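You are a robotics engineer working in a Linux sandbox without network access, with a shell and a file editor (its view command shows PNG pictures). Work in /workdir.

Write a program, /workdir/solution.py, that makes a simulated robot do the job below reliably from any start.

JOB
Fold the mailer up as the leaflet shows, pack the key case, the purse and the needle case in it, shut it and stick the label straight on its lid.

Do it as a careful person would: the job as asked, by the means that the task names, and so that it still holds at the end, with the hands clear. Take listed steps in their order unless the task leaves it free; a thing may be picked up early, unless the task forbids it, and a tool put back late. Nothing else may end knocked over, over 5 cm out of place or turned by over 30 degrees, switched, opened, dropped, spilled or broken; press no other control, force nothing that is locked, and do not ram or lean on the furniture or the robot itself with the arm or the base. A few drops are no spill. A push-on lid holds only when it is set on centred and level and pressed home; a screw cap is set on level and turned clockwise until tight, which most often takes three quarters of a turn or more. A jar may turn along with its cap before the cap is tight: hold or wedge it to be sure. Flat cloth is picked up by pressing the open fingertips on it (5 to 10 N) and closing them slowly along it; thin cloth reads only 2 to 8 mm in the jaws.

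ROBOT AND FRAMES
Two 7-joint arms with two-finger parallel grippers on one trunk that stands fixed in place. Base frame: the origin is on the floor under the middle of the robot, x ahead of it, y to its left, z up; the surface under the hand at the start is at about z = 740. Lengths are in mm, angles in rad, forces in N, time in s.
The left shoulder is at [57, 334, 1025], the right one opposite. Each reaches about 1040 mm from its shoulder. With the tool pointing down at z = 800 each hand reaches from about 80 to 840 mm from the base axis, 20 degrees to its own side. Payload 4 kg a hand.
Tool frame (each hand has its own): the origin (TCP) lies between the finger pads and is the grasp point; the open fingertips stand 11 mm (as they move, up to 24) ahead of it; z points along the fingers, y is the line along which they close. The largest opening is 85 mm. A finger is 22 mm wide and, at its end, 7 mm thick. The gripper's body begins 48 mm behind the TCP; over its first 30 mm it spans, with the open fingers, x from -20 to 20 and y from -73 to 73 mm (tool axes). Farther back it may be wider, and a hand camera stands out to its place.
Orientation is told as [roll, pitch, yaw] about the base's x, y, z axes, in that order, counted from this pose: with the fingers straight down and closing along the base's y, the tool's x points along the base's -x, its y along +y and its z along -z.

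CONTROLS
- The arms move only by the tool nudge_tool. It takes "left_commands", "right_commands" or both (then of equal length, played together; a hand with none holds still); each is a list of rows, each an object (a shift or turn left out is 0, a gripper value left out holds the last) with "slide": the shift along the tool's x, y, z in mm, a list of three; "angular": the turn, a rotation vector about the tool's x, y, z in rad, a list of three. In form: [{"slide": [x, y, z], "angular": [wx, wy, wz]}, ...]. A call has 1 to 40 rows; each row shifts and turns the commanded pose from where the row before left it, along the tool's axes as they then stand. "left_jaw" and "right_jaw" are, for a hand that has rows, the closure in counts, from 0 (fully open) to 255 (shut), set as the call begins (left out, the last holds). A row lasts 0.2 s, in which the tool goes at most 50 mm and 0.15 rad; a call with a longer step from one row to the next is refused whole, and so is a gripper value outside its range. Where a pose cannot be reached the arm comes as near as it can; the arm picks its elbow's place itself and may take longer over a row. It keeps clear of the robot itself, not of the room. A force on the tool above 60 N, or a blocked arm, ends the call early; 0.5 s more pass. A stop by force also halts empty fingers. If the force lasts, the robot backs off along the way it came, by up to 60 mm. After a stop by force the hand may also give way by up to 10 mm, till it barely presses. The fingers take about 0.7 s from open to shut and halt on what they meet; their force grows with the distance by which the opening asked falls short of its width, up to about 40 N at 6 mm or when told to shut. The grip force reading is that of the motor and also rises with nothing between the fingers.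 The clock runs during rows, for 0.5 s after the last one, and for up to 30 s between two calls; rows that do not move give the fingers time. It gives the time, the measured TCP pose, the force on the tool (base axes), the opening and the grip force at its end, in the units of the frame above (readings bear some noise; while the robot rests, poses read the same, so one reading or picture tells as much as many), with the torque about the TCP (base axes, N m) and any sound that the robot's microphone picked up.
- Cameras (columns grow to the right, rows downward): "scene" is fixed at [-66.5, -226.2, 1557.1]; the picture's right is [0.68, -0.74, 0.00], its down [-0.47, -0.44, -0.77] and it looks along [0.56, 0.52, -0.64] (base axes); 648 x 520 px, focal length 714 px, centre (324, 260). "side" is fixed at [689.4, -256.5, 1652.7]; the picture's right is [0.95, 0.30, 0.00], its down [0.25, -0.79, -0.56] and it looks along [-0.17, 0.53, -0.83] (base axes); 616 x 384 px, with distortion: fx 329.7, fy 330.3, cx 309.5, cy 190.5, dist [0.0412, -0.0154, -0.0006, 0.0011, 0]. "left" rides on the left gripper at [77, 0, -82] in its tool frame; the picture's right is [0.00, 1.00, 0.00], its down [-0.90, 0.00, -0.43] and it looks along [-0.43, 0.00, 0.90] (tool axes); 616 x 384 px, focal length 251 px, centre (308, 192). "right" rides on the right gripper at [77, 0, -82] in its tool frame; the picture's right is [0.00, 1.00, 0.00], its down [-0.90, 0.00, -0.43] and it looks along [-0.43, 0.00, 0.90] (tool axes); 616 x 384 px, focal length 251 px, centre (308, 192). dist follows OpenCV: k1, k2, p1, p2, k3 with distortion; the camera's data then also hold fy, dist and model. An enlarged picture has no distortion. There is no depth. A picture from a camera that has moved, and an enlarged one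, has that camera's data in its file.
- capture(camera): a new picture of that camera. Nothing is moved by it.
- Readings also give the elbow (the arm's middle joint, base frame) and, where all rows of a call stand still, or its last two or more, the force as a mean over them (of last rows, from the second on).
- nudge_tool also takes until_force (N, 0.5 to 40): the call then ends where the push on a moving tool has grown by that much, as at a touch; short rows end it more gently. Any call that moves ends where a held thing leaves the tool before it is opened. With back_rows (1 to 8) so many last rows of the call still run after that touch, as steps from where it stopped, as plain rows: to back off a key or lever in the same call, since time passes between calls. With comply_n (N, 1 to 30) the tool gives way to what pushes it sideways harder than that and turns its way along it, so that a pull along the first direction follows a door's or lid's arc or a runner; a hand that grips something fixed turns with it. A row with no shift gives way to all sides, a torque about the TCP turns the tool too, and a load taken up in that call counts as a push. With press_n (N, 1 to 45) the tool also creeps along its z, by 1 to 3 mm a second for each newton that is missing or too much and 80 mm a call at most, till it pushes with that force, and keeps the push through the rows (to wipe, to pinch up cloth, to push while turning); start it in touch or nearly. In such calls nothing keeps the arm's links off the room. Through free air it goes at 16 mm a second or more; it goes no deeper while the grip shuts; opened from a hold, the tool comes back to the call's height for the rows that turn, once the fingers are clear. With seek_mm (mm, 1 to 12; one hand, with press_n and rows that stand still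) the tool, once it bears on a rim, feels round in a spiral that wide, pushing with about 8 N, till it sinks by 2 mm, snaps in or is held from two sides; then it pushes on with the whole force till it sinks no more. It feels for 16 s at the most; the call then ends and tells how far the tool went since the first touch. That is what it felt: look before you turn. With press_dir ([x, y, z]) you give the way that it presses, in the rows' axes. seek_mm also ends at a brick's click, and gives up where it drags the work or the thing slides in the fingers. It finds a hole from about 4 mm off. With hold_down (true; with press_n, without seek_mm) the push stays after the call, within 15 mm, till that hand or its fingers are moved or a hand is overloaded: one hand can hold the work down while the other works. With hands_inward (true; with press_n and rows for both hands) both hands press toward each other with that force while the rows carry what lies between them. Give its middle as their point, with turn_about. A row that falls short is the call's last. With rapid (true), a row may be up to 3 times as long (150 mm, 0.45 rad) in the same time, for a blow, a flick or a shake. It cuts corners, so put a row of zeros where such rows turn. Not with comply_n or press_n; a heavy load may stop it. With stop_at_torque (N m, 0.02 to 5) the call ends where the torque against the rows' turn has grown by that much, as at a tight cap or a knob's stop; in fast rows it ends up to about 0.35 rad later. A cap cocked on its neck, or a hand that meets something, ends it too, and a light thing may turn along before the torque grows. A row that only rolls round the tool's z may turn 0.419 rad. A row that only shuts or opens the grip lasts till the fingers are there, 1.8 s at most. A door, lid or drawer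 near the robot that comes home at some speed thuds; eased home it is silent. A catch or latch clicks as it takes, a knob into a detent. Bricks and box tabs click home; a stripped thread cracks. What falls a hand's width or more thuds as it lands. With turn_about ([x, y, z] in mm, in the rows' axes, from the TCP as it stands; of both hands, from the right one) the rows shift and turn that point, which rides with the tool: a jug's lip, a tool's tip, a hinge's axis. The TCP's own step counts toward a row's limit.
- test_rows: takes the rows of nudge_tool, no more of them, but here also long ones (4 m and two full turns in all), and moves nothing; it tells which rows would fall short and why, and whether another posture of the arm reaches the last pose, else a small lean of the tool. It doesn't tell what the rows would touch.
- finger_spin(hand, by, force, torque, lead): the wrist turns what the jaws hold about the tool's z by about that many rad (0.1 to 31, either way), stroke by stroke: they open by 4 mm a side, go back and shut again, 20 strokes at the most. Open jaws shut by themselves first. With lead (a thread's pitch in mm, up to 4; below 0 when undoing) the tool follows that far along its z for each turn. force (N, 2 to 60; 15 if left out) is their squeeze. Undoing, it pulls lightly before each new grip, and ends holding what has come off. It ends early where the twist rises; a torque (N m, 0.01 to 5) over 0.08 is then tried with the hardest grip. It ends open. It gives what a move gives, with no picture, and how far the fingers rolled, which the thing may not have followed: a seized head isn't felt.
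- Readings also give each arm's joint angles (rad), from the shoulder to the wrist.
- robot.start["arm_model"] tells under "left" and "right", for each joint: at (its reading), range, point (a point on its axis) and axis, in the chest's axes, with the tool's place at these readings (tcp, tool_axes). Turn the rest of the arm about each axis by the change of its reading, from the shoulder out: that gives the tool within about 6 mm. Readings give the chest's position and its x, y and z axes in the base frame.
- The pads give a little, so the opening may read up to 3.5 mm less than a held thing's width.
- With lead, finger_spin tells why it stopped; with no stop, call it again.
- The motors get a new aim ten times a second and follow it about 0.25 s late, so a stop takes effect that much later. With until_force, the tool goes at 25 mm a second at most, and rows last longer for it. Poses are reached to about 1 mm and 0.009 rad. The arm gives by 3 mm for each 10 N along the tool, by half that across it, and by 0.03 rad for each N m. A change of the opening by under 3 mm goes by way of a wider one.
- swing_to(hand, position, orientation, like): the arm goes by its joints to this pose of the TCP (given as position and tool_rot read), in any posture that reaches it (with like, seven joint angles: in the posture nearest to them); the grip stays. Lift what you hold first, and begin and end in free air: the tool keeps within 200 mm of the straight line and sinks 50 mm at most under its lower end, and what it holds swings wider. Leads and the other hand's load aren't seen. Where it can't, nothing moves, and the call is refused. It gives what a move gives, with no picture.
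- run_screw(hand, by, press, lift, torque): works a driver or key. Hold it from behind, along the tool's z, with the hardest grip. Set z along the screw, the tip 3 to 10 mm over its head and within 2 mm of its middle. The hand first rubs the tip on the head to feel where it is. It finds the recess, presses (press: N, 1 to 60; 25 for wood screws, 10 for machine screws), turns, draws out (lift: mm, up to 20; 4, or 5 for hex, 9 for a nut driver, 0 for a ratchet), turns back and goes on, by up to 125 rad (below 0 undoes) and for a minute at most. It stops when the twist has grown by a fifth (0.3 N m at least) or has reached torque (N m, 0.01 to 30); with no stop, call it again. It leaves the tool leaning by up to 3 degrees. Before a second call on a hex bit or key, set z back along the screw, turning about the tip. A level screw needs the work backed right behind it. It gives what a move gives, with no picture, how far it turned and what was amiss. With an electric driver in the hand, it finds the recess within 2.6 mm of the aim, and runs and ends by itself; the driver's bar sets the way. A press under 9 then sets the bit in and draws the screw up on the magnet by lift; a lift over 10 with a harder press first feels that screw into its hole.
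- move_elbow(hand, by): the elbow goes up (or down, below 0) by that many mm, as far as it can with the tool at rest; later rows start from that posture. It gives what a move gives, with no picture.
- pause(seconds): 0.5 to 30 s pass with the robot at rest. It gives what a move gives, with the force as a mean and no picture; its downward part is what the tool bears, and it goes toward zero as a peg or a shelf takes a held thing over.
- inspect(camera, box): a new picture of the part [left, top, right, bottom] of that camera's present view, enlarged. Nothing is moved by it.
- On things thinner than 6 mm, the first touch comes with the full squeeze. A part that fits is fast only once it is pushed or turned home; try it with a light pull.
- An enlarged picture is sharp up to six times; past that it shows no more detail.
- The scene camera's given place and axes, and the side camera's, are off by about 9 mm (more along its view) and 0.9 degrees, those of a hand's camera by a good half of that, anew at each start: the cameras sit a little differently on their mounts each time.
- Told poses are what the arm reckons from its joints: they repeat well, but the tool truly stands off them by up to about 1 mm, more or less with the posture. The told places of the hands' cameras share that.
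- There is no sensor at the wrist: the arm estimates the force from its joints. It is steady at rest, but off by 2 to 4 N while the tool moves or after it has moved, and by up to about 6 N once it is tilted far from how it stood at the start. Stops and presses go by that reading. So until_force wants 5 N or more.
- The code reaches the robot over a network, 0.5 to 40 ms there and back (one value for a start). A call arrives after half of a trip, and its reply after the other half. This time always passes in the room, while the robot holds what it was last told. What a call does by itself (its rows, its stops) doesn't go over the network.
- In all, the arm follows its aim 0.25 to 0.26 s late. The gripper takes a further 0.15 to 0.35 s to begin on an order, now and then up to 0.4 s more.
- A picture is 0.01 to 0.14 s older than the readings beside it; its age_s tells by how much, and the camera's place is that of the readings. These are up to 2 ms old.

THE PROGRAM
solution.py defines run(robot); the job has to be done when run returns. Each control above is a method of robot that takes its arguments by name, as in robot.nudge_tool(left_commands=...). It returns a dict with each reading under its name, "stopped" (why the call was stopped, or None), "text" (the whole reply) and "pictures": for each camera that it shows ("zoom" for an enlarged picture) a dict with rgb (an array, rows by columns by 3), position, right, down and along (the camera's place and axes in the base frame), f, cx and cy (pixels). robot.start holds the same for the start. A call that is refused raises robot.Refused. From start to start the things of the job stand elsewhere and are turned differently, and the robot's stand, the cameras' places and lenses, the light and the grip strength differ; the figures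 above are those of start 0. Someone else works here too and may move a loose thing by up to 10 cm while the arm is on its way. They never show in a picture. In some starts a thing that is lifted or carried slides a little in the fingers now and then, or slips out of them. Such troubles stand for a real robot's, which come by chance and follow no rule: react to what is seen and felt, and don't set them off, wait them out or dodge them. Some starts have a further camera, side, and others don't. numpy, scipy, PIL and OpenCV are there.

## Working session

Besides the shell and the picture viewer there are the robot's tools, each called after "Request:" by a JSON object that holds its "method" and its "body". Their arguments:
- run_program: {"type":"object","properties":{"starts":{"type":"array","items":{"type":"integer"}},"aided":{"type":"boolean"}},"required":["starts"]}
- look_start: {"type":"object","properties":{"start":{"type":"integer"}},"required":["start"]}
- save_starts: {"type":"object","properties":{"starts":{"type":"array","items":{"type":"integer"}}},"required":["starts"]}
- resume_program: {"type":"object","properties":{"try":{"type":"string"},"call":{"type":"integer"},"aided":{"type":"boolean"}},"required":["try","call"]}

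Start 0 reads:
t: 0.0
left_position: [424.3, 642.5, 983.5]
left_tool_rot: [0.002, 0.0, 0.0]
left_contact_force: [0.0, 0.0, 0.0]
left_wrist_torque: [0.0, 0.0, 0.0]
left_grip_width: 85.2
left_grasp_force: 0.1
left_joint angles: [-0.607, 0.454, 0.161, 1.477, -0.073, 1.216, -2.365]
left_elbow: [209.0, 440.1, 1402.1]
right_position: [372.7, 49.5, 989.9]
right_tool_rot: [0.0, 0.0, 0.0]
right_contact_force: [0.0, 0.0, 0.0]
right_wrist_torque: [0.0, 0.0, 0.0]
right_grip_width: 85.2
right_grasp_force: 0.2
right_joint angles: [0.869, 0.478, -0.016, 1.412, 0.007, 1.251, 2.257]
right_elbow: [188.9, -186.0, 1398.0]
chest position: [-0.1, -0.0, 1024.9]
chest axes: [[1.0, -0.0002, 0.0], [0.0002, 1.0, 0.0], [0.0, 0.0, 1.0]]
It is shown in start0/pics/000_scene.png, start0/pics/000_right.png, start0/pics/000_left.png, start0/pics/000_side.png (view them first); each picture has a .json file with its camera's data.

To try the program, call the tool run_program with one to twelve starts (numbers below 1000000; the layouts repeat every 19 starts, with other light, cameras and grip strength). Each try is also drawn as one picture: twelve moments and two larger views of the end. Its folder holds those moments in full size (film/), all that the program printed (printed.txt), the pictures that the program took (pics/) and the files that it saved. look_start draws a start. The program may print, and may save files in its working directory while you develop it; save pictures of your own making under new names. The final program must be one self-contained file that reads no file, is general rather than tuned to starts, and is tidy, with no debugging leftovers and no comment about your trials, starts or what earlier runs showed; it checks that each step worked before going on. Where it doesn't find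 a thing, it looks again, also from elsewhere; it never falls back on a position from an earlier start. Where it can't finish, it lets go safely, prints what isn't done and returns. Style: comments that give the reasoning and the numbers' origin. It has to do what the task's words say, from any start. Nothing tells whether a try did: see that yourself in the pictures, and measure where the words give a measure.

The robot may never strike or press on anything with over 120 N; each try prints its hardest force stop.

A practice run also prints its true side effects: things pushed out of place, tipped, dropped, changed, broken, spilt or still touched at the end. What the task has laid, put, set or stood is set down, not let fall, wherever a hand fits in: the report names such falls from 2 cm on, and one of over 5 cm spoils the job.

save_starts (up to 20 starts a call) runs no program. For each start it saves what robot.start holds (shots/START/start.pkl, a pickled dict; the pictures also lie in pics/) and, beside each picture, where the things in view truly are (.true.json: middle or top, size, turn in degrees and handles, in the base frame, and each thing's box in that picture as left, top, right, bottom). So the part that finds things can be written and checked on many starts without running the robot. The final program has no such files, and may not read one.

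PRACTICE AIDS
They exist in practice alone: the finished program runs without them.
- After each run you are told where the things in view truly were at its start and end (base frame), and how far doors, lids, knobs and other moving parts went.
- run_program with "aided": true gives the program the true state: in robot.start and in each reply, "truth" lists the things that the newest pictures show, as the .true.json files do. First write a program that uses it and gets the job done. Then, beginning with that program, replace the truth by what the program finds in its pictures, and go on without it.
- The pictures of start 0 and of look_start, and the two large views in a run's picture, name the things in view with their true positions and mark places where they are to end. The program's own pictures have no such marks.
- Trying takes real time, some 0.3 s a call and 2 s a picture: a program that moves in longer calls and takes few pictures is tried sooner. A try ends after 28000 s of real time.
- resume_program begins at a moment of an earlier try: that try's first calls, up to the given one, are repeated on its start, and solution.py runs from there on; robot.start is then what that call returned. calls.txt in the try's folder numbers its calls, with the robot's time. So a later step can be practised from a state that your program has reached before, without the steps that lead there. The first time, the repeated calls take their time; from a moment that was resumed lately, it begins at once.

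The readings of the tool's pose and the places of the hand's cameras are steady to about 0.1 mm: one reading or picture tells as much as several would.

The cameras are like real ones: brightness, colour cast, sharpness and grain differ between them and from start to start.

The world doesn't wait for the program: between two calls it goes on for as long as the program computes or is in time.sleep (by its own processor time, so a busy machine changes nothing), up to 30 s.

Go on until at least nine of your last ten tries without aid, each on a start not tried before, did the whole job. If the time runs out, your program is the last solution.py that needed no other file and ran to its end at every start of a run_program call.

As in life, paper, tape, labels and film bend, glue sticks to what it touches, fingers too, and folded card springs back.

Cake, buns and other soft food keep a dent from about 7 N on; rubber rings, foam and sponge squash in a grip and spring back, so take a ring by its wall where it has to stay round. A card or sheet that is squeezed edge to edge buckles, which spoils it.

```bash
cd /workdir; ls -laR . | head -50; nproc; free -g; python3 -V; cat start0/pics/*.json
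```

```text
.:
total 16
drwxr-xr-x  4 agent agent 4096 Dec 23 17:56 .
drwxr-xr-x 22 root  root  4096 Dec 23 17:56 ..
drwxr-xr-x  2 agent agent 4096 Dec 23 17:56 pics
drwxr-xr-x  3 agent agent 4096 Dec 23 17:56 start0

./pics:
total 8
drwxr-xr-x 2 agent agent 4096 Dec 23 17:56 .
drwxr-xr-x 4 agent agent 4096 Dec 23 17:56 ..

./start0:
total 12
drwxr-xr-x 3 agent agent 4096 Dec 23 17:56 .
drwxr-xr-x 4 agent agent 4096 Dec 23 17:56 ..
drwxr-xr-x 2 agent agent 4096 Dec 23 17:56 pics

./start0/pics:
total 1424
drwxr-xr-x 2 agent agent   4096 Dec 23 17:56 .
drwxr-xr-x 3 agent agent   4096 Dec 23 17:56 ..
-rw-r--r-- 1 agent agent    193 Jan  1  1970 000_left.json
-rw-r--r-- 1 agent agent 268076 Jan  1  1970 000_left.png
-rw-r--r-- 1 agent agent    194 Jan  1  1970 000_right.json
-rw-r--r-- 1 agent agent 351251 Jan  1  1970 000_right.png
-rw-r--r-- 1 agent agent    197 Jan  1  1970 000_scene.json
-rw-r--r-- 1 agent agent 453749 Jan  1  1970 000_scene.png
-rw-r--r-- 1 agent agent    275 Jan  1  1970 000_side.json
-rw-r--r-- 1 agent agent 354450 Jan  1  1970 000_side.png
2
               total        used        free      shared  buff/cache   available
Mem:               3           0           3           0           0           3
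Swap:              0           0           0
Python 3.13.15
{"position": [346.8, 641.3, 1066.1], "right": [0.0004, 1.0, 0.0007], "down": [0.9027, -0.0006, 0.4304], "along": [0.4304, 0.0004, -0.9027], "f": 250.8, "cx": 308.0, "cy": 192.0, "age_s": 0.034}{"position": [295.3, 49.8, 1071.6], "right": [0.0006, 1.0, -0.0004], "down": [0.9031, -0.0004, 0.4294], "along": [0.4294, -0.0006, -0.9031], "f": 250.8, "cx": 308.0, "cy": 192.0, "age_s": 0.019}{"position": [-66.5, -226.2, 1557.1], "right": [0.6779, -0.7351, 0.0], "down": [-0.4725, -0.4358, -0.7661], "along": [0.5631, 0.5193, -0.6428], "f": 714.3, "cx": 324.0, "cy": 260.0, "age_s": 0.065}{"position": [689.4, -256.5, 1652.7], "right": [0.9537, 0.3009, 0.0], "down": [0.2502, -0.7931, -0.5553], "along": [-0.1671, 0.5296, -0.8316], "f": 329.7, "cx": 309.5, "cy": 190.5, "fy": 330.3, "dist": [0.0412, -0.0154, -0.0006, 0.0011, 0], "model": "radial", "age_s": 0.053}
```

View /workdir/start0/pics/000_scene.png

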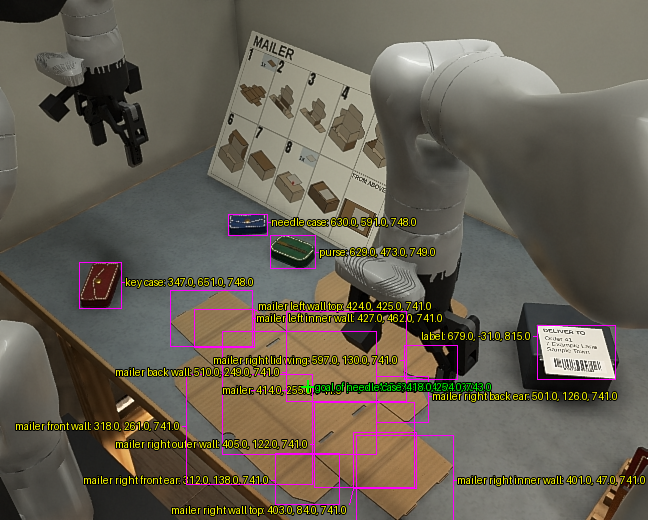

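View /workdir/start0/pics/000_right.png

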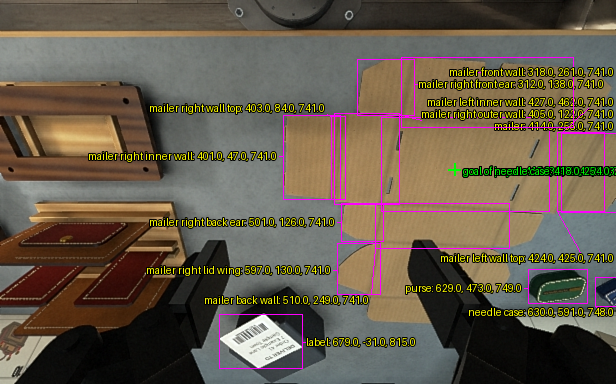

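View /workdir/start0/pics/000_left.png

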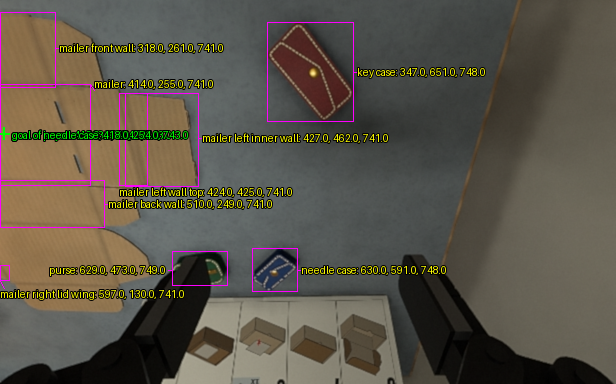

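View /workdir/start0/pics/000_side.png

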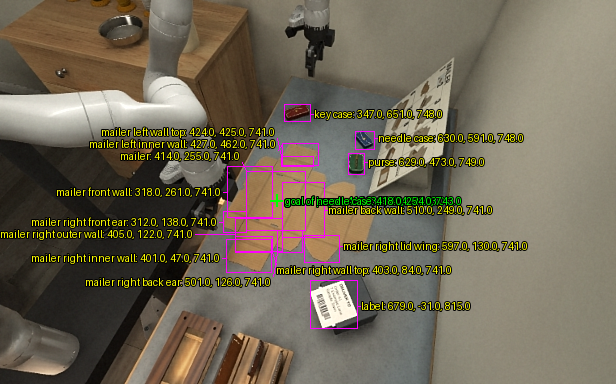

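Request:
{"method": "save_starts", "body": {"starts": [0,1,2,3,4,5,6,7,8,9,10,11,12,13,14,15,16,17,18]}}

```text
shots/0: start.pkl, pics/000_scene.true.json, pics/000_right.true.json, pics/000_left.true.json, pics/000_side.true.json
shots/1: start.pkl, pics/000_scene.true.json, pics/000_right.true.json, pics/000_left.true.json, pics/000_side.true.json
shots/2: start.pkl, pics/000_scene.true.json, pics/000_right.true.json, pics/000_left.true.json, pics/000_side.true.json
shots/3: start.pkl, pics/000_scene.true.json, pics/000_right.true.json, pics/000_left.true.json, pics/000_side.true.json
shots/4: start.pkl, pics/000_scene.true.json, pics/000_right.true.json, pics/000_left.true.json, pics/000_side.true.json
shots/5: start.pkl, pics/000_scene.true.json, pics/000_right.true.json, pics/000_left.true.json, pics/000_side.true.json
shots/6: start.pkl, pics/000_scene.true.json, pics/000_right.true.json, pics/000_left.true.json, pics/000_side.true.json
shots/7: start.pkl, pics/000_scene.true.json, pics/000_right.true.json, pics/000_left.true.json, pics/000_side.true.json
shots/8: start.pkl, pics/000_scene.true.json, pics/000_right.true.json, pics/000_left.true.json, pics/000_side.true.json
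shots/9: start.pkl, pics/000_scene.true.json, pics/000_right.true.json, pics/000_left.true.json, pics/000_side.true.json
shots/10: start.pkl, pics/000_scene.true.json, pics/000_right.true.json, pics/000_left.true.json, pics/000_side.true.json
shots/11: start.pkl, pics/000_scene.true.json, pics/000_right.true.json, pics/000_left.true.json, pics/000_side.true.json
shots/12: start.pkl, pics/000_scene.true.json, pics/000_right.true.json, pics/000_left.true.json, pics/000_side.true.json
shots/13: start.pkl, pics/000_scene.true.json, pics/000_right.true.json, pics/000_left.true.json, pics/000_side.true.json
shots/14: start.pkl, pics/000_scene.true.json, pics/000_right.true.json, pics/000_left.true.json, pics/000_side.true.json
shots/15: start.pkl, pics/000_scene.true.json, pics/000_right.true.json, pics/000_left.true.json, pics/000_side.true.json
shots/16: start.pkl, pics/000_scene.true.json, pics/000_right.true.json, pics/000_left.true.json, pics/000_side.true.json
shots/17: start.pkl, pics/000_scene.true.json, pics/000_right.true.json, pics/000_left.true.json, pics/000_side.true.json
shots/18: start.pkl, pics/000_scene.true.json, pics/000_right.true.json, pics/000_left.true.json, pics/000_side.true.json
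```

```bash
cd /workdir; ls -la shots/0 shots/0/pics; for f in shots/0/pics/*.true.json; do echo $f; cat $f; echo; done; python3 -c "
import pickle
d=pickle.load(open('shots/0/start.pkl','rb'))
for k,v in d.items():
    if k=='pictures':
        for c,p in v.items(): print(c,{a:(b.shape if a=='rgb' else b) for a,b in p.items()})
    else: print(k,repr(v))
"; pip list 2>/dev/null
```

```text
shots/0:
total 3084
drwxr-xr-x  3 agent agent    4096 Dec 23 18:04 .
drwxr-xr-x 21 agent agent    4096 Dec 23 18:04 ..
drwxr-xr-x  2 agent agent    4096 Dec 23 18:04 pics
-rw-r--r--  1 agent agent 3144922 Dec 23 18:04 start.pkl

shots/0/pics:
total 1416
drwxr-xr-x 2 agent agent   4096 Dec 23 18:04 .
drwxr-xr-x 3 agent agent   4096 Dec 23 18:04 ..
-rw-r--r-- 1 agent agent    193 Jan  1  1970 000_left.json
-rw-r--r-- 1 agent agent 263435 Jan  1  1970 000_left.png
-rw-r--r-- 1 agent agent   3053 Jan  1  1970 000_left.true.json
-rw-r--r-- 1 agent agent    194 Jan  1  1970 000_right.json
-rw-r--r-- 1 agent agent 342692 Jan  1  1970 000_right.png
-rw-r--r-- 1 agent agent   3214 Jan  1  1970 000_right.true.json
-rw-r--r-- 1 agent agent    197 Jan  1  1970 000_scene.json
-rw-r--r-- 1 agent agent 448029 Jan  1  1970 000_scene.png
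-rw-r--r-- 1 agent agent   3244 Jan  1  1970 000_scene.true.json
-rw-r--r-- 1 agent agent    275 Jan  1  1970 000_side.json
-rw-r--r-- 1 agent agent 347214 Jan  1  1970 000_side.png
-rw-r--r-- 1 agent agent   3245 Jan  1  1970 000_side.true.json
shots/0/pics/000_left.true.json
{"time_s": 0.0, "things": [{"name": "mailer", "centre": [414.0, 255.0, 741.0], "size": [196.0, 123.0, 3.0], "yaw": -94.0, "tilt": 0, "foot_top_z": [740.0, 743.0], "box": [0, 84, 90, 185]}, {"name": "key case", "centre": [347.0, 651.0, 748.0], "size": [95.0, 48.0, 17.0], "yaw": -139.0, "tilt": 0, "foot_top_z": [740.0, 757.0], "box": [267, 22, 353, 121]}, {"name": "mailer inside", "top": [418.0, 254.0, 743.0], "size": [152.0, 96.0], "yaw": -94.0}, {"name": "purse", "centre": [629.0, 473.0, 749.0], "size": [76.0, 52.0, 18.0], "yaw": 101.0, "tilt": 0, "foot_top_z": [740.0, 758.0], "box": [172, 251, 227, 285]}, {"name": "needle case", "centre": [630.0, 591.0, 748.0], "size": [70.0, 40.0, 16.0], "yaw": -43.0, "tilt": 0, "foot_top_z": [740.0, 756.0], "box": [252, 248, 297, 291]}, {"name": "label", "centre": [679.0, -31.0, 815.0], "size": [92.0, 92.0, 0.0], "yaw": -53.0, "tilt": 0, "foot_top_z": [814.0, 816.0]}, {"name": "mailer right inner wall", "centre": [401.0, 47.0, 741.0], "handles": [[399.0, 21.0, 741.0]], "moves": "turns", "axis": [-1.0, 0.06, 0.0], "pivot": [403.0, 81.0, 741.0], "now": 0.0, "shut_open": [90.0, 0.0]}, {"name": "mailer right wall top", "centre": [403.0, 84.0, 741.0], "moves": "turns", "axis": [-1.0, 0.06, 0.0], "pivot": [403.0, 88.0, 741.0], "now": 0.0, "shut_open": [90.0, 0.0]}, {"name": "mailer right outer wall", "centre": [405.0, 122.0, 741.0], "moves": "turns", "axis": [-1.0, 0.06, 0.0], "pivot": [408.0, 157.0, 741.0], "now": 0.0, "shut_open": [90.0, 0.0]}, {"name": "mailer right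 front ear", "centre": [312.0, 138.0, 741.0], "handles": [[314.0, 116.0, 741.0]], "moves": "turns", "axis": [-1.0, 0.06, 0.0], "pivot": [311.0, 166.0, 741.0], "now": -0.0, "shut_open": [90.0, 0.0]}, {"name": "mailer right back ear", "centre": [501.0, 126.0, 741.0], "handles": [[495.0, 105.0, 741.0]], "moves": "turns", "axis": [-1.0, 0.06, 0.0], "pivot": [504.0, 154.0, 741.0], "now": 0.0, "shut_open": [90.0, 0.0]}, {"name": "mailer left inner wall", "centre": [427.0, 462.0, 741.0], "handles": [[428.0, 489.0, 741.0]], "moves": "turns", "axis": [1.0, -0.06, 0.0], "pivot": [425.0, 428.0, 741.0], "now": 0.0, "shut_open": [90.0, 0.0], "box": [125, 93, 198, 186]}, {"name": "mailer left wall top", "centre": [424.0, 425.0, 741.0], "moves": "turns", "axis": [1.0, -0.06, 0.0], "pivot": [424.0, 422.0, 741.0], "now": 0.0, "shut_open": [90.0, 0.0], "box": [119, 93, 147, 185]}, {"name": "mailer front wall", "centre": [318.0, 261.0, 741.0], "moves": "turns", "axis": [0.06, 1.0, 0.0], "pivot": [352.0, 259.0, 741.0], "now": 0.0, "shut_open": [90.0, 0.0], "box": [0, 12, 55, 87]}, {"name": "mailer right lid wing", "centre": [597.0, 130.0, 741.0], "handles": [[608.0, 103.0, 741.0]], "moves": "turns", "axis": [-1.0, 0.06, 0.0], "pivot": [597.0, 156.0, 741.0], "now": 0.0, "shut_open": [90.0, 0.0], "box": [0, 265, 9, 280]}, {"name": "mailer back wall", "centre": [510.0, 249.0, 741.0], "moves": "turns", "axis": [-0.06, -1.0, 0.0], "pivot": [475.0, 251.0, 741.0], "now": -0.0, "shut_open": [90.0, 0.0], "box": [0, 180, 104, 227]}]}
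shots/0/pics/000_right.true.json
{"time_s": 0.0, "things": [{"name": "mailer", "centre": [414.0, 255.0, 741.0], "size": [196.0, 123.0, 3.0], "yaw": -94.0, "tilt": 0, "foot_top_z": [740.0, 743.0], "box": [381, 117, 549, 211]}, {"name": "key case", "centre": [347.0, 651.0, 748.0], "size": [95.0, 48.0, 17.0], "yaw": -139.0, "tilt": 0, "foot_top_z": [740.0, 757.0]}, {"name": "mailer inside", "top": [418.0, 254.0, 743.0], "size": [152.0, 96.0], "yaw": -94.0}, {"name": "purse", "centre": [629.0, 473.0, 749.0], "size": [76.0, 52.0, 18.0], "yaw": 101.0, "tilt": 0, "foot_top_z": [740.0, 758.0], "box": [528, 269, 587, 303]}, {"name": "needle case", "centre": [630.0, 591.0, 748.0], "size": [70.0, 40.0, 16.0], "yaw": -43.0, "tilt": 0, "foot_top_z": [740.0, 756.0], "box": [595, 277, 616, 306]}, {"name": "label", "centre": [679.0, -31.0, 815.0], "size": [92.0, 92.0, 0.0], "yaw": -53.0, "tilt": 0, "foot_top_z": [814.0, 816.0], "box": [219, 314, 302, 368]}, {"name": "mailer right inner wall", "centre": [401.0, 47.0, 741.0], "handles": [[399.0, 21.0, 741.0]], "moves": "turns", "axis": [-1.0, 0.06, 0.0], "pivot": [403.0, 81.0, 741.0], "now": 0.0, "shut_open": [90.0, 0.0], "box": [283, 115, 340, 199]}, {"name": "mailer right wall top", "centre": [403.0, 84.0, 741.0], "moves": "turns", "axis": [-1.0, 0.06, 0.0], "pivot": [403.0, 88.0, 741.0], "now": 0.0, "shut_open": [90.0, 0.0], "box": [331, 116, 345, 199]}, {"name": "mailer right outer wall", "centre": [405.0, 122.0, 741.0], "moves": "turns", "axis": [-1.0, 0.06, 0.0], "pivot": [408.0, 157.0, 741.0], "now": 0.0, "shut_open": [90.0, 0.0], "box": [334, 113, 399, 204]}, {"name": "mailer right front ear", "centre": [312.0, 138.0, 741.0], "handles": [[314.0, 116.0, 741.0]], "moves": "turns", "axis": [-1.0, 0.06, 0.0], "pivot": [311.0, 166.0, 741.0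], "now": -0.0, "shut_open": [90.0, 0.0], "box": [357, 59, 414, 115]}, {"name": "mailer right back ear", "centre": [501.0, 126.0, 741.0], "handles": [[495.0, 105.0, 741.0]], "moves": "turns", "axis": [-1.0, 0.06, 0.0], "pivot": [504.0, 154.0, 741.0], "now": 0.0, "shut_open": [90.0, 0.0], "box": [341, 203, 383, 241]}, {"name": "mailer left inner wall", "centre": [427.0, 462.0, 741.0], "handles": [[428.0, 489.0, 741.0]], "moves": "turns", "axis": [1.0, -0.06, 0.0], "pivot": [425.0, 428.0, 741.0], "now": 0.0, "shut_open": [90.0, 0.0], "box": [561, 133, 616, 212]}, {"name": "mailer left wall top", "centre": [424.0, 425.0, 741.0], "moves": "turns", "axis": [1.0, -0.06, 0.0], "pivot": [424.0, 422.0, 741.0], "now": 0.0, "shut_open": [90.0, 0.0], "box": [557, 132, 604, 211]}, {"name": "mailer front wall", "centre": [318.0, 261.0, 741.0], "moves": "turns", "axis": [0.06, 1.0, 0.0], "pivot": [352.0, 259.0, 741.0], "now": 0.0, "shut_open": [90.0, 0.0], "box": [401, 57, 573, 127]}, {"name": "mailer right lid wing", "centre": [597.0, 130.0, 741.0], "handles": [[608.0, 103.0, 741.0]], "moves": "turns", "axis": [-1.0, 0.06, 0.0], "pivot": [597.0, 156.0, 741.0], "now": 0.0, "shut_open": [90.0, 0.0], "box": [337, 243, 380, 294]}, {"name": "mailer back wall", "centre": [510.0, 249.0, 741.0], "moves": "turns", "axis": [-0.06, -1.0, 0.0], "pivot": [475.0, 251.0, 741.0], "now": -0.0, "shut_open": [90.0, 0.0], "box": [375, 203, 509, 248]}]}
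shots/0/pics/000_scene.true.json
{"time_s": 0.0, "things": [{"name": "mailer", "centre": [414.0, 255.0, 741.0], "size": [196.0, 123.0, 3.0], "yaw": -94.0, "tilt": 0, "foot_top_z": [740.0, 743.0], "box": [222, 331, 376, 454]}, {"name": "key case", "centre": [347.0, 651.0, 748.0], "size": [95.0, 48.0, 17.0], "yaw": -139.0, "tilt": 0, "foot_top_z": [740.0, 757.0], "box": [79, 262, 121, 308]}, {"name": "mailer inside", "top": [418.0, 254.0, 743.0], "size": [152.0, 96.0], "yaw": -94.0}, {"name": "purse", "centre": [629.0, 473.0, 749.0], "size": [76.0, 52.0, 18.0], "yaw": 101.0, "tilt": 0, "foot_top_z": [740.0, 758.0], "box": [270, 235, 315, 268]}, {"name": "needle case", "centre": [630.0, 591.0, 748.0], "size": [70.0, 40.0, 16.0], "yaw": -43.0, "tilt": 0, "foot_top_z": [740.0, 756.0], "box": [228, 214, 267, 235]}, {"name": "label", "centre": [679.0, -31.0, 815.0], "size": [92.0, 92.0, 0.0], "yaw": -53.0, "tilt": 0, "foot_top_z": [814.0, 816.0], "box": [537, 325, 615, 379]}, {"name": "mailer right inner wall", "centre": [401.0, 47.0, 741.0], "handles": [[399.0, 21.0, 741.0]], "moves": "turns", "axis": [-1.0, 0.06, 0.0], "pivot": [403.0, 81.0, 741.0], "now": 0.0, "shut_open": [90.0, 0.0], "box": [356, 435, 453, 520]}, {"name": "mailer right wall top", "centre": [403.0, 84.0, 741.0], "moves": "turns", "axis": [-1.0, 0.06, 0.0], "pivot": [403.0, 88.0, 741.0], "now": 0.0, "shut_open": [90.0, 0.0], "box": [353, 432, 416, 488]}, {"name": "mailer right outer wall", "centre": [405.0, 122.0, 741.0], "moves": "turns", "axis": [-1.0, 0.06, 0.0], "pivot": [408.0, 157.0, 741.0], "now": 0.0, "shut_open": [90.0, 0.0], "box": [314, 402, 414, 487]}, {"name": "mailer right front ear", "centre": [312.0, 138.0, 741.0], "handles": [[314.0, 116.0, 741.0]], "moves": "turns", "axis": [-1.0, 0.06, 0.0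], "pivot": [311.0, 166.0, 741.0], "now": -0.0, "shut_open": [90.0, 0.0], "box": [275, 453, 339, 504]}, {"name": "mailer right back ear", "centre": [501.0, 126.0, 741.0], "handles": [[495.0, 105.0, 741.0]], "moves": "turns", "axis": [-1.0, 0.06, 0.0], "pivot": [504.0, 154.0, 741.0], "now": 0.0, "shut_open": [90.0, 0.0], "box": [376, 376, 428, 422]}, {"name": "mailer left inner wall", "centre": [427.0, 462.0, 741.0], "handles": [[428.0, 489.0, 741.0]], "moves": "turns", "axis": [1.0, -0.06, 0.0], "pivot": [425.0, 428.0, 741.0], "now": 0.0, "shut_open": [90.0, 0.0], "box": [170, 290, 252, 346]}, {"name": "mailer left wall top", "centre": [424.0, 425.0, 741.0], "moves": "turns", "axis": [1.0, -0.06, 0.0], "pivot": [424.0, 422.0, 741.0], "now": 0.0, "shut_open": [90.0, 0.0], "box": [194, 309, 254, 347]}, {"name": "mailer front wall", "centre": [318.0, 261.0, 741.0], "moves": "turns", "axis": [0.06, 1.0, 0.0], "pivot": [352.0, 259.0, 741.0], "now": 0.0, "shut_open": [90.0, 0.0], "box": [186, 374, 312, 484]}, {"name": "mailer right lid wing", "centre": [597.0, 130.0, 741.0], "handles": [[608.0, 103.0, 741.0]], "moves": "turns", "axis": [-1.0, 0.06, 0.0], "pivot": [597.0, 156.0, 741.0], "now": 0.0, "shut_open": [90.0, 0.0], "box": [404, 345, 457, 379]}, {"name": "mailer back wall", "centre": [510.0, 249.0, 741.0], "moves": "turns", "axis": [-0.06, -1.0, 0.0], "pivot": [475.0, 251.0, 741.0], "now": -0.0, "shut_open": [90.0, 0.0], "box": [286, 311, 406, 401]}]}
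shots/0/pics/000_side.true.json
{"time_s": 0.0, "things": [{"name": "mailer", "centre": [414.0, 255.0, 741.0], "size": [196.0, 123.0, 3.0], "yaw": -94.0, "tilt": 0, "foot_top_z": [740.0, 743.0], "box": [246, 171, 305, 230]}, {"name": "key case", "centre": [347.0, 651.0, 748.0], "size": [95.0, 48.0, 17.0], "yaw": -139.0, "tilt": 0, "foot_top_z": [740.0, 757.0], "box": [284, 104, 310, 121]}, {"name": "mailer inside", "top": [418.0, 254.0, 743.0], "size": [152.0, 96.0], "yaw": -94.0}, {"name": "purse", "centre": [629.0, 473.0, 749.0], "size": [76.0, 52.0, 18.0], "yaw": 101.0, "tilt": 0, "foot_top_z": [740.0, 758.0], "box": [348, 153, 364, 174]}, {"name": "needle case", "centre": [630.0, 591.0, 748.0], "size": [70.0, 40.0, 16.0], "yaw": -43.0, "tilt": 0, "foot_top_z": [740.0, 756.0], "box": [355, 131, 374, 149]}, {"name": "label", "centre": [679.0, -31.0, 815.0], "size": [92.0, 92.0, 0.0], "yaw": -53.0, "tilt": 0, "foot_top_z": [814.0, 816.0], "box": [310, 280, 357, 328]}, {"name": "mailer right inner wall", "centre": [401.0, 47.0, 741.0], "handles": [[399.0, 21.0, 741.0]], "moves": "turns", "axis": [-1.0, 0.06, 0.0], "pivot": [403.0, 81.0, 741.0], "now": 0.0, "shut_open": [90.0, 0.0], "box": [226, 239, 271, 272]}, {"name": "mailer right wall top", "centre": [403.0, 84.0, 741.0], "moves": "turns", "axis": [-1.0, 0.06, 0.0], "pivot": [403.0, 88.0, 741.0], "now": 0.0, "shut_open": [90.0, 0.0], "box": [235, 236, 272, 252]}, {"name": "mailer right outer wall", "centre": [405.0, 122.0, 741.0], "moves": "turns", "axis": [-1.0, 0.06, 0.0], "pivot": [408.0, 157.0, 741.0], "now": 0.0, "shut_open": [90.0, 0.0], "box": [235, 218, 282, 251]}, {"name": "mailer right front ear", "centre": [312.0, 138.0, 741.0], "handles": [[314.0, 116.0, 741.0]], "moves": "turns", "axis": [-1.0, 0.06, 0.0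], "pivot": [311.0, 166.0, 741.0], "now": -0.0, "shut_open": [90.0, 0.0], "box": [223, 211, 246, 232]}, {"name": "mailer right back ear", "centre": [501.0, 126.0, 741.0], "handles": [[495.0, 105.0, 741.0]], "moves": "turns", "axis": [-1.0, 0.06, 0.0], "pivot": [504.0, 154.0, 741.0], "now": 0.0, "shut_open": [90.0, 0.0], "box": [277, 230, 302, 252]}, {"name": "mailer left inner wall", "centre": [427.0, 462.0, 741.0], "handles": [[428.0, 489.0, 741.0]], "moves": "turns", "axis": [1.0, -0.06, 0.0], "pivot": [425.0, 428.0, 741.0], "now": 0.0, "shut_open": [90.0, 0.0], "box": [282, 143, 318, 165]}, {"name": "mailer left wall top", "centre": [424.0, 425.0, 741.0], "moves": "turns", "axis": [1.0, -0.06, 0.0], "pivot": [424.0, 422.0, 741.0], "now": 0.0, "shut_open": [90.0, 0.0], "box": [281, 156, 313, 166]}, {"name": "mailer front wall", "centre": [318.0, 261.0, 741.0], "moves": "turns", "axis": [0.06, 1.0, 0.0], "pivot": [352.0, 259.0, 741.0], "now": 0.0, "shut_open": [90.0, 0.0], "box": [227, 166, 272, 217]}, {"name": "mailer right lid wing", "centre": [597.0, 130.0, 741.0], "handles": [[608.0, 103.0, 741.0]], "moves": "turns", "axis": [-1.0, 0.06, 0.0], "pivot": [597.0, 156.0, 741.0], "now": 0.0, "shut_open": [90.0, 0.0], "box": [304, 235, 339, 262]}, {"name": "mailer back wall", "centre": [510.0, 249.0, 741.0], "moves": "turns", "axis": [-0.06, -1.0, 0.0], "pivot": [475.0, 251.0, 741.0], "now": -0.0, "shut_open": [90.0, 0.0], "box": [282, 182, 324, 237]}]}
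stopped None
text 't: 0.0\nleft_position: [424.3, 642.5, 983.5]\nleft_tool_rot: [0.002, 0.0, 0.0]\nleft_contact_force: [0.0, 0.0, 0.0]\nleft_wrist_torque: [0.0, 0.0, 0.0]\nleft_grip_width: 85.2\nleft_grasp_force: 0.1\nleft_joint angles: [-0.607, 0.454, 0.161, 1.477, -0.073, 1.216, -2.365]\nleft_elbow: [209.0, 440.1, 1402.1]\nright_position: [372.7, 49.5, 989.9]\nright_tool_rot: [0.0, 0.0, 0.0]\nright_contact_force: [0.0, 0.0, 0.0]\nright_wrist_torque: [0.0, 0.0, 0.0]\nright_grip_width: 85.2\nright_grasp_force: 0.2\nright_joint angles: [0.869, 0.478, -0.016, 1.412, 0.007, 1.251, 2.257]\nright_elbow: [188.9, -186.0, 1398.0]\nchest position: [-0.1, -0.0, 1024.9]\nchest axes: [[1.0, -0.0002, 0.0], [0.0002, 1.0, 0.0], [0.0, 0.0, 1.0]]'
t 0.0
left_position [424.3, 642.5, 983.5]
left_tool_rot [0.002, 0.0, 0.0]
left_contact_force [0.0, 0.0, 0.0]
left_wrist_torque [0.0, 0.0, 0.0]
left_grip_width 85.2
left_grasp_force 0.1
left_joint angles [-0.607, 0.454, 0.161, 1.477, -0.073, 1.216, -2.365]
left_elbow [209.0, 440.1, 1402.1]
right_position [372.7, 49.5, 989.9]
right_tool_rot [0.0, 0.0, 0.0]
right_contact_force [0.0, 0.0, 0.0]
right_wrist_torque [0.0, 0.0, 0.0]
right_grip_width 85.2
right_grasp_force 0.2
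right_joint angles [0.869, 0.478, -0.016, 1.412, 0.007, 1.251, 2.257]
right_elbow [188.9, -186.0, 1398.0]
chest position [-0.1, -0.0, 1024.9]
chest axes [[1.0, -0.0002, 0.0], [0.0002, 1.0, 0.0], [0.0, 0.0, 1.0]]
scene {'position': array([ -66.5, -226.2, 1557.1]), 'right': array([ 0.6779, -0.7351,  0.    ]), 'down': array([-0.4725, -0.4358, -0.7661]), 'along': array([ 0.5631,  0.5193, -0.6428]), 'f': 714.3, 'cx': 324.0, 'cy': 260.0, 'age_s': 0.065, 'rgb': (520, 648, 3)}
right {'position': array([ 295.3,   49.8, 1071.6]), 'right': array([ 6.e-04,  1.e+00, -4.e-04]), 'down': array([ 9.031e-01, -4.000e-04,  4.294e-01]), 'along': array([ 4.294e-01, -6.000e-04, -9.031e-01]), 'f': 250.8, 'cx': 308.0, 'cy': 192.0, 'age_s': 0.019, 'rgb': (384, 616, 3)}
left {'position': array([ 346.8,  641.3, 1066.1]), 'right': array([4.e-04, 1.e+00, 7.e-04]), 'down': array([ 9.027e-01, -6.000e-04,  4.304e-01]), 'along': array([ 4.304e-01,  4.000e-04, -9.027e-01]), 'f': 250.8, 'cx': 308.0, 'cy': 192.0, 'age_s': 0.034, 'rgb': (384, 616, 3)}
side {'position': array([ 689.4, -256.5, 1652.7]), 'right': array([0.9537, 0.3009, 0.    ]), 'down': array([ 0.2502, -0.7931, -0.5553]), 'along': array([-0.1671,  0.5296, -0.8316]), 'f': 329.7, 'cx': 309.5, 'cy': 190.5, 'fy': 330.3, 'dist': array([ 0.0412, -0.0154, -0.0006,  0.0011,  0.    ]), 'model': 'radial', 'age_s': 0.053, 'rgb': (384, 616, 3)}
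arm_model {'left': {'at': [-0.60737, 0.45448, 0.15987, 1.4762, -0.074, 1.21615, -2.36492], 'range': [[-3.05433, 3.05433], [-2.19911, 2.19911], [-3.05433, 3.05433], [0.03491, 2.53073], [-3.05433, 3.05433], [-2.04204, 2.04204], [-3.05433, 3.05433]], 'point': [[60.0, 330.0, -128.4], [56.9, 334.4, 0.0], [129.1, 392.4, 189.0], [209.3, 440.4, 377.6], [353.0, 572.9, 304.9], [424.0, 642.5, 268.2], [424.1, 642.5, 100.8]], 'axis': [[0.0, 0.0, -1.0], [-0.5707, 0.8211, 0.0], [0.3605, 0.2506, 0.8985], [-0.6809, 0.729, 0.0699], [0.6687, 0.6578, -0.3465], [-0.7011, 0.713, 0.0006], [0.0002, 0.001, -1.0]], 'slides': [False, False, False, False, False, False, False], 'tcp': [424.2, 642.6, -41.3], 'tool_axes': [[-1.0, -0.0003, -0.0002], [-0.0003, 1.0, 0.001], [0.0002, 0.001, -1.0]]}, 'right': {'at': [0.86865, 0.47857, -0.01623, 1.41267, 0.00733, 1.25088, 2.25636], 'range': [[-3.05433, 3.05433], [-2.19911, 2.19911], [-3.05433, 3.05433], [0.03491, 2.53073], [-3.05433, 3.05433], [-2.04204, 2.04204], [-3.05433, 3.05433]], 'point': [[60.0, -330.0, -128.4], [64.1, -333.5, 0.0], [131.5, -263.6, 186.7], [189.2, -185.6, 373.5], [309.5, -28.4, 307.9], [373.0, 49.6, 274.6], [372.7, 49.7, 107.1]], 'axis': [[0.0, 0.0, 1.0], [-0.7635, 0.6458, 0.0], [-0.2974, -0.3516, -0.8876], [-0.7727, 0.6348, 0.0075], [-0.6007, -0.7349, 0.3149], [-0.7742, 0.633, 0.0004], [0.0006, 0.0, 1.0]], 'slides': [False, False, False, False, False, False, False], 'tcp': [372.6, 49.7, -34.9], 'tool_axes': [[-1.0, -0.0002, 0.0006], [-0.0002, 1.0, 0.0], [-0.0006, 0.0, -1.0]]}}
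```

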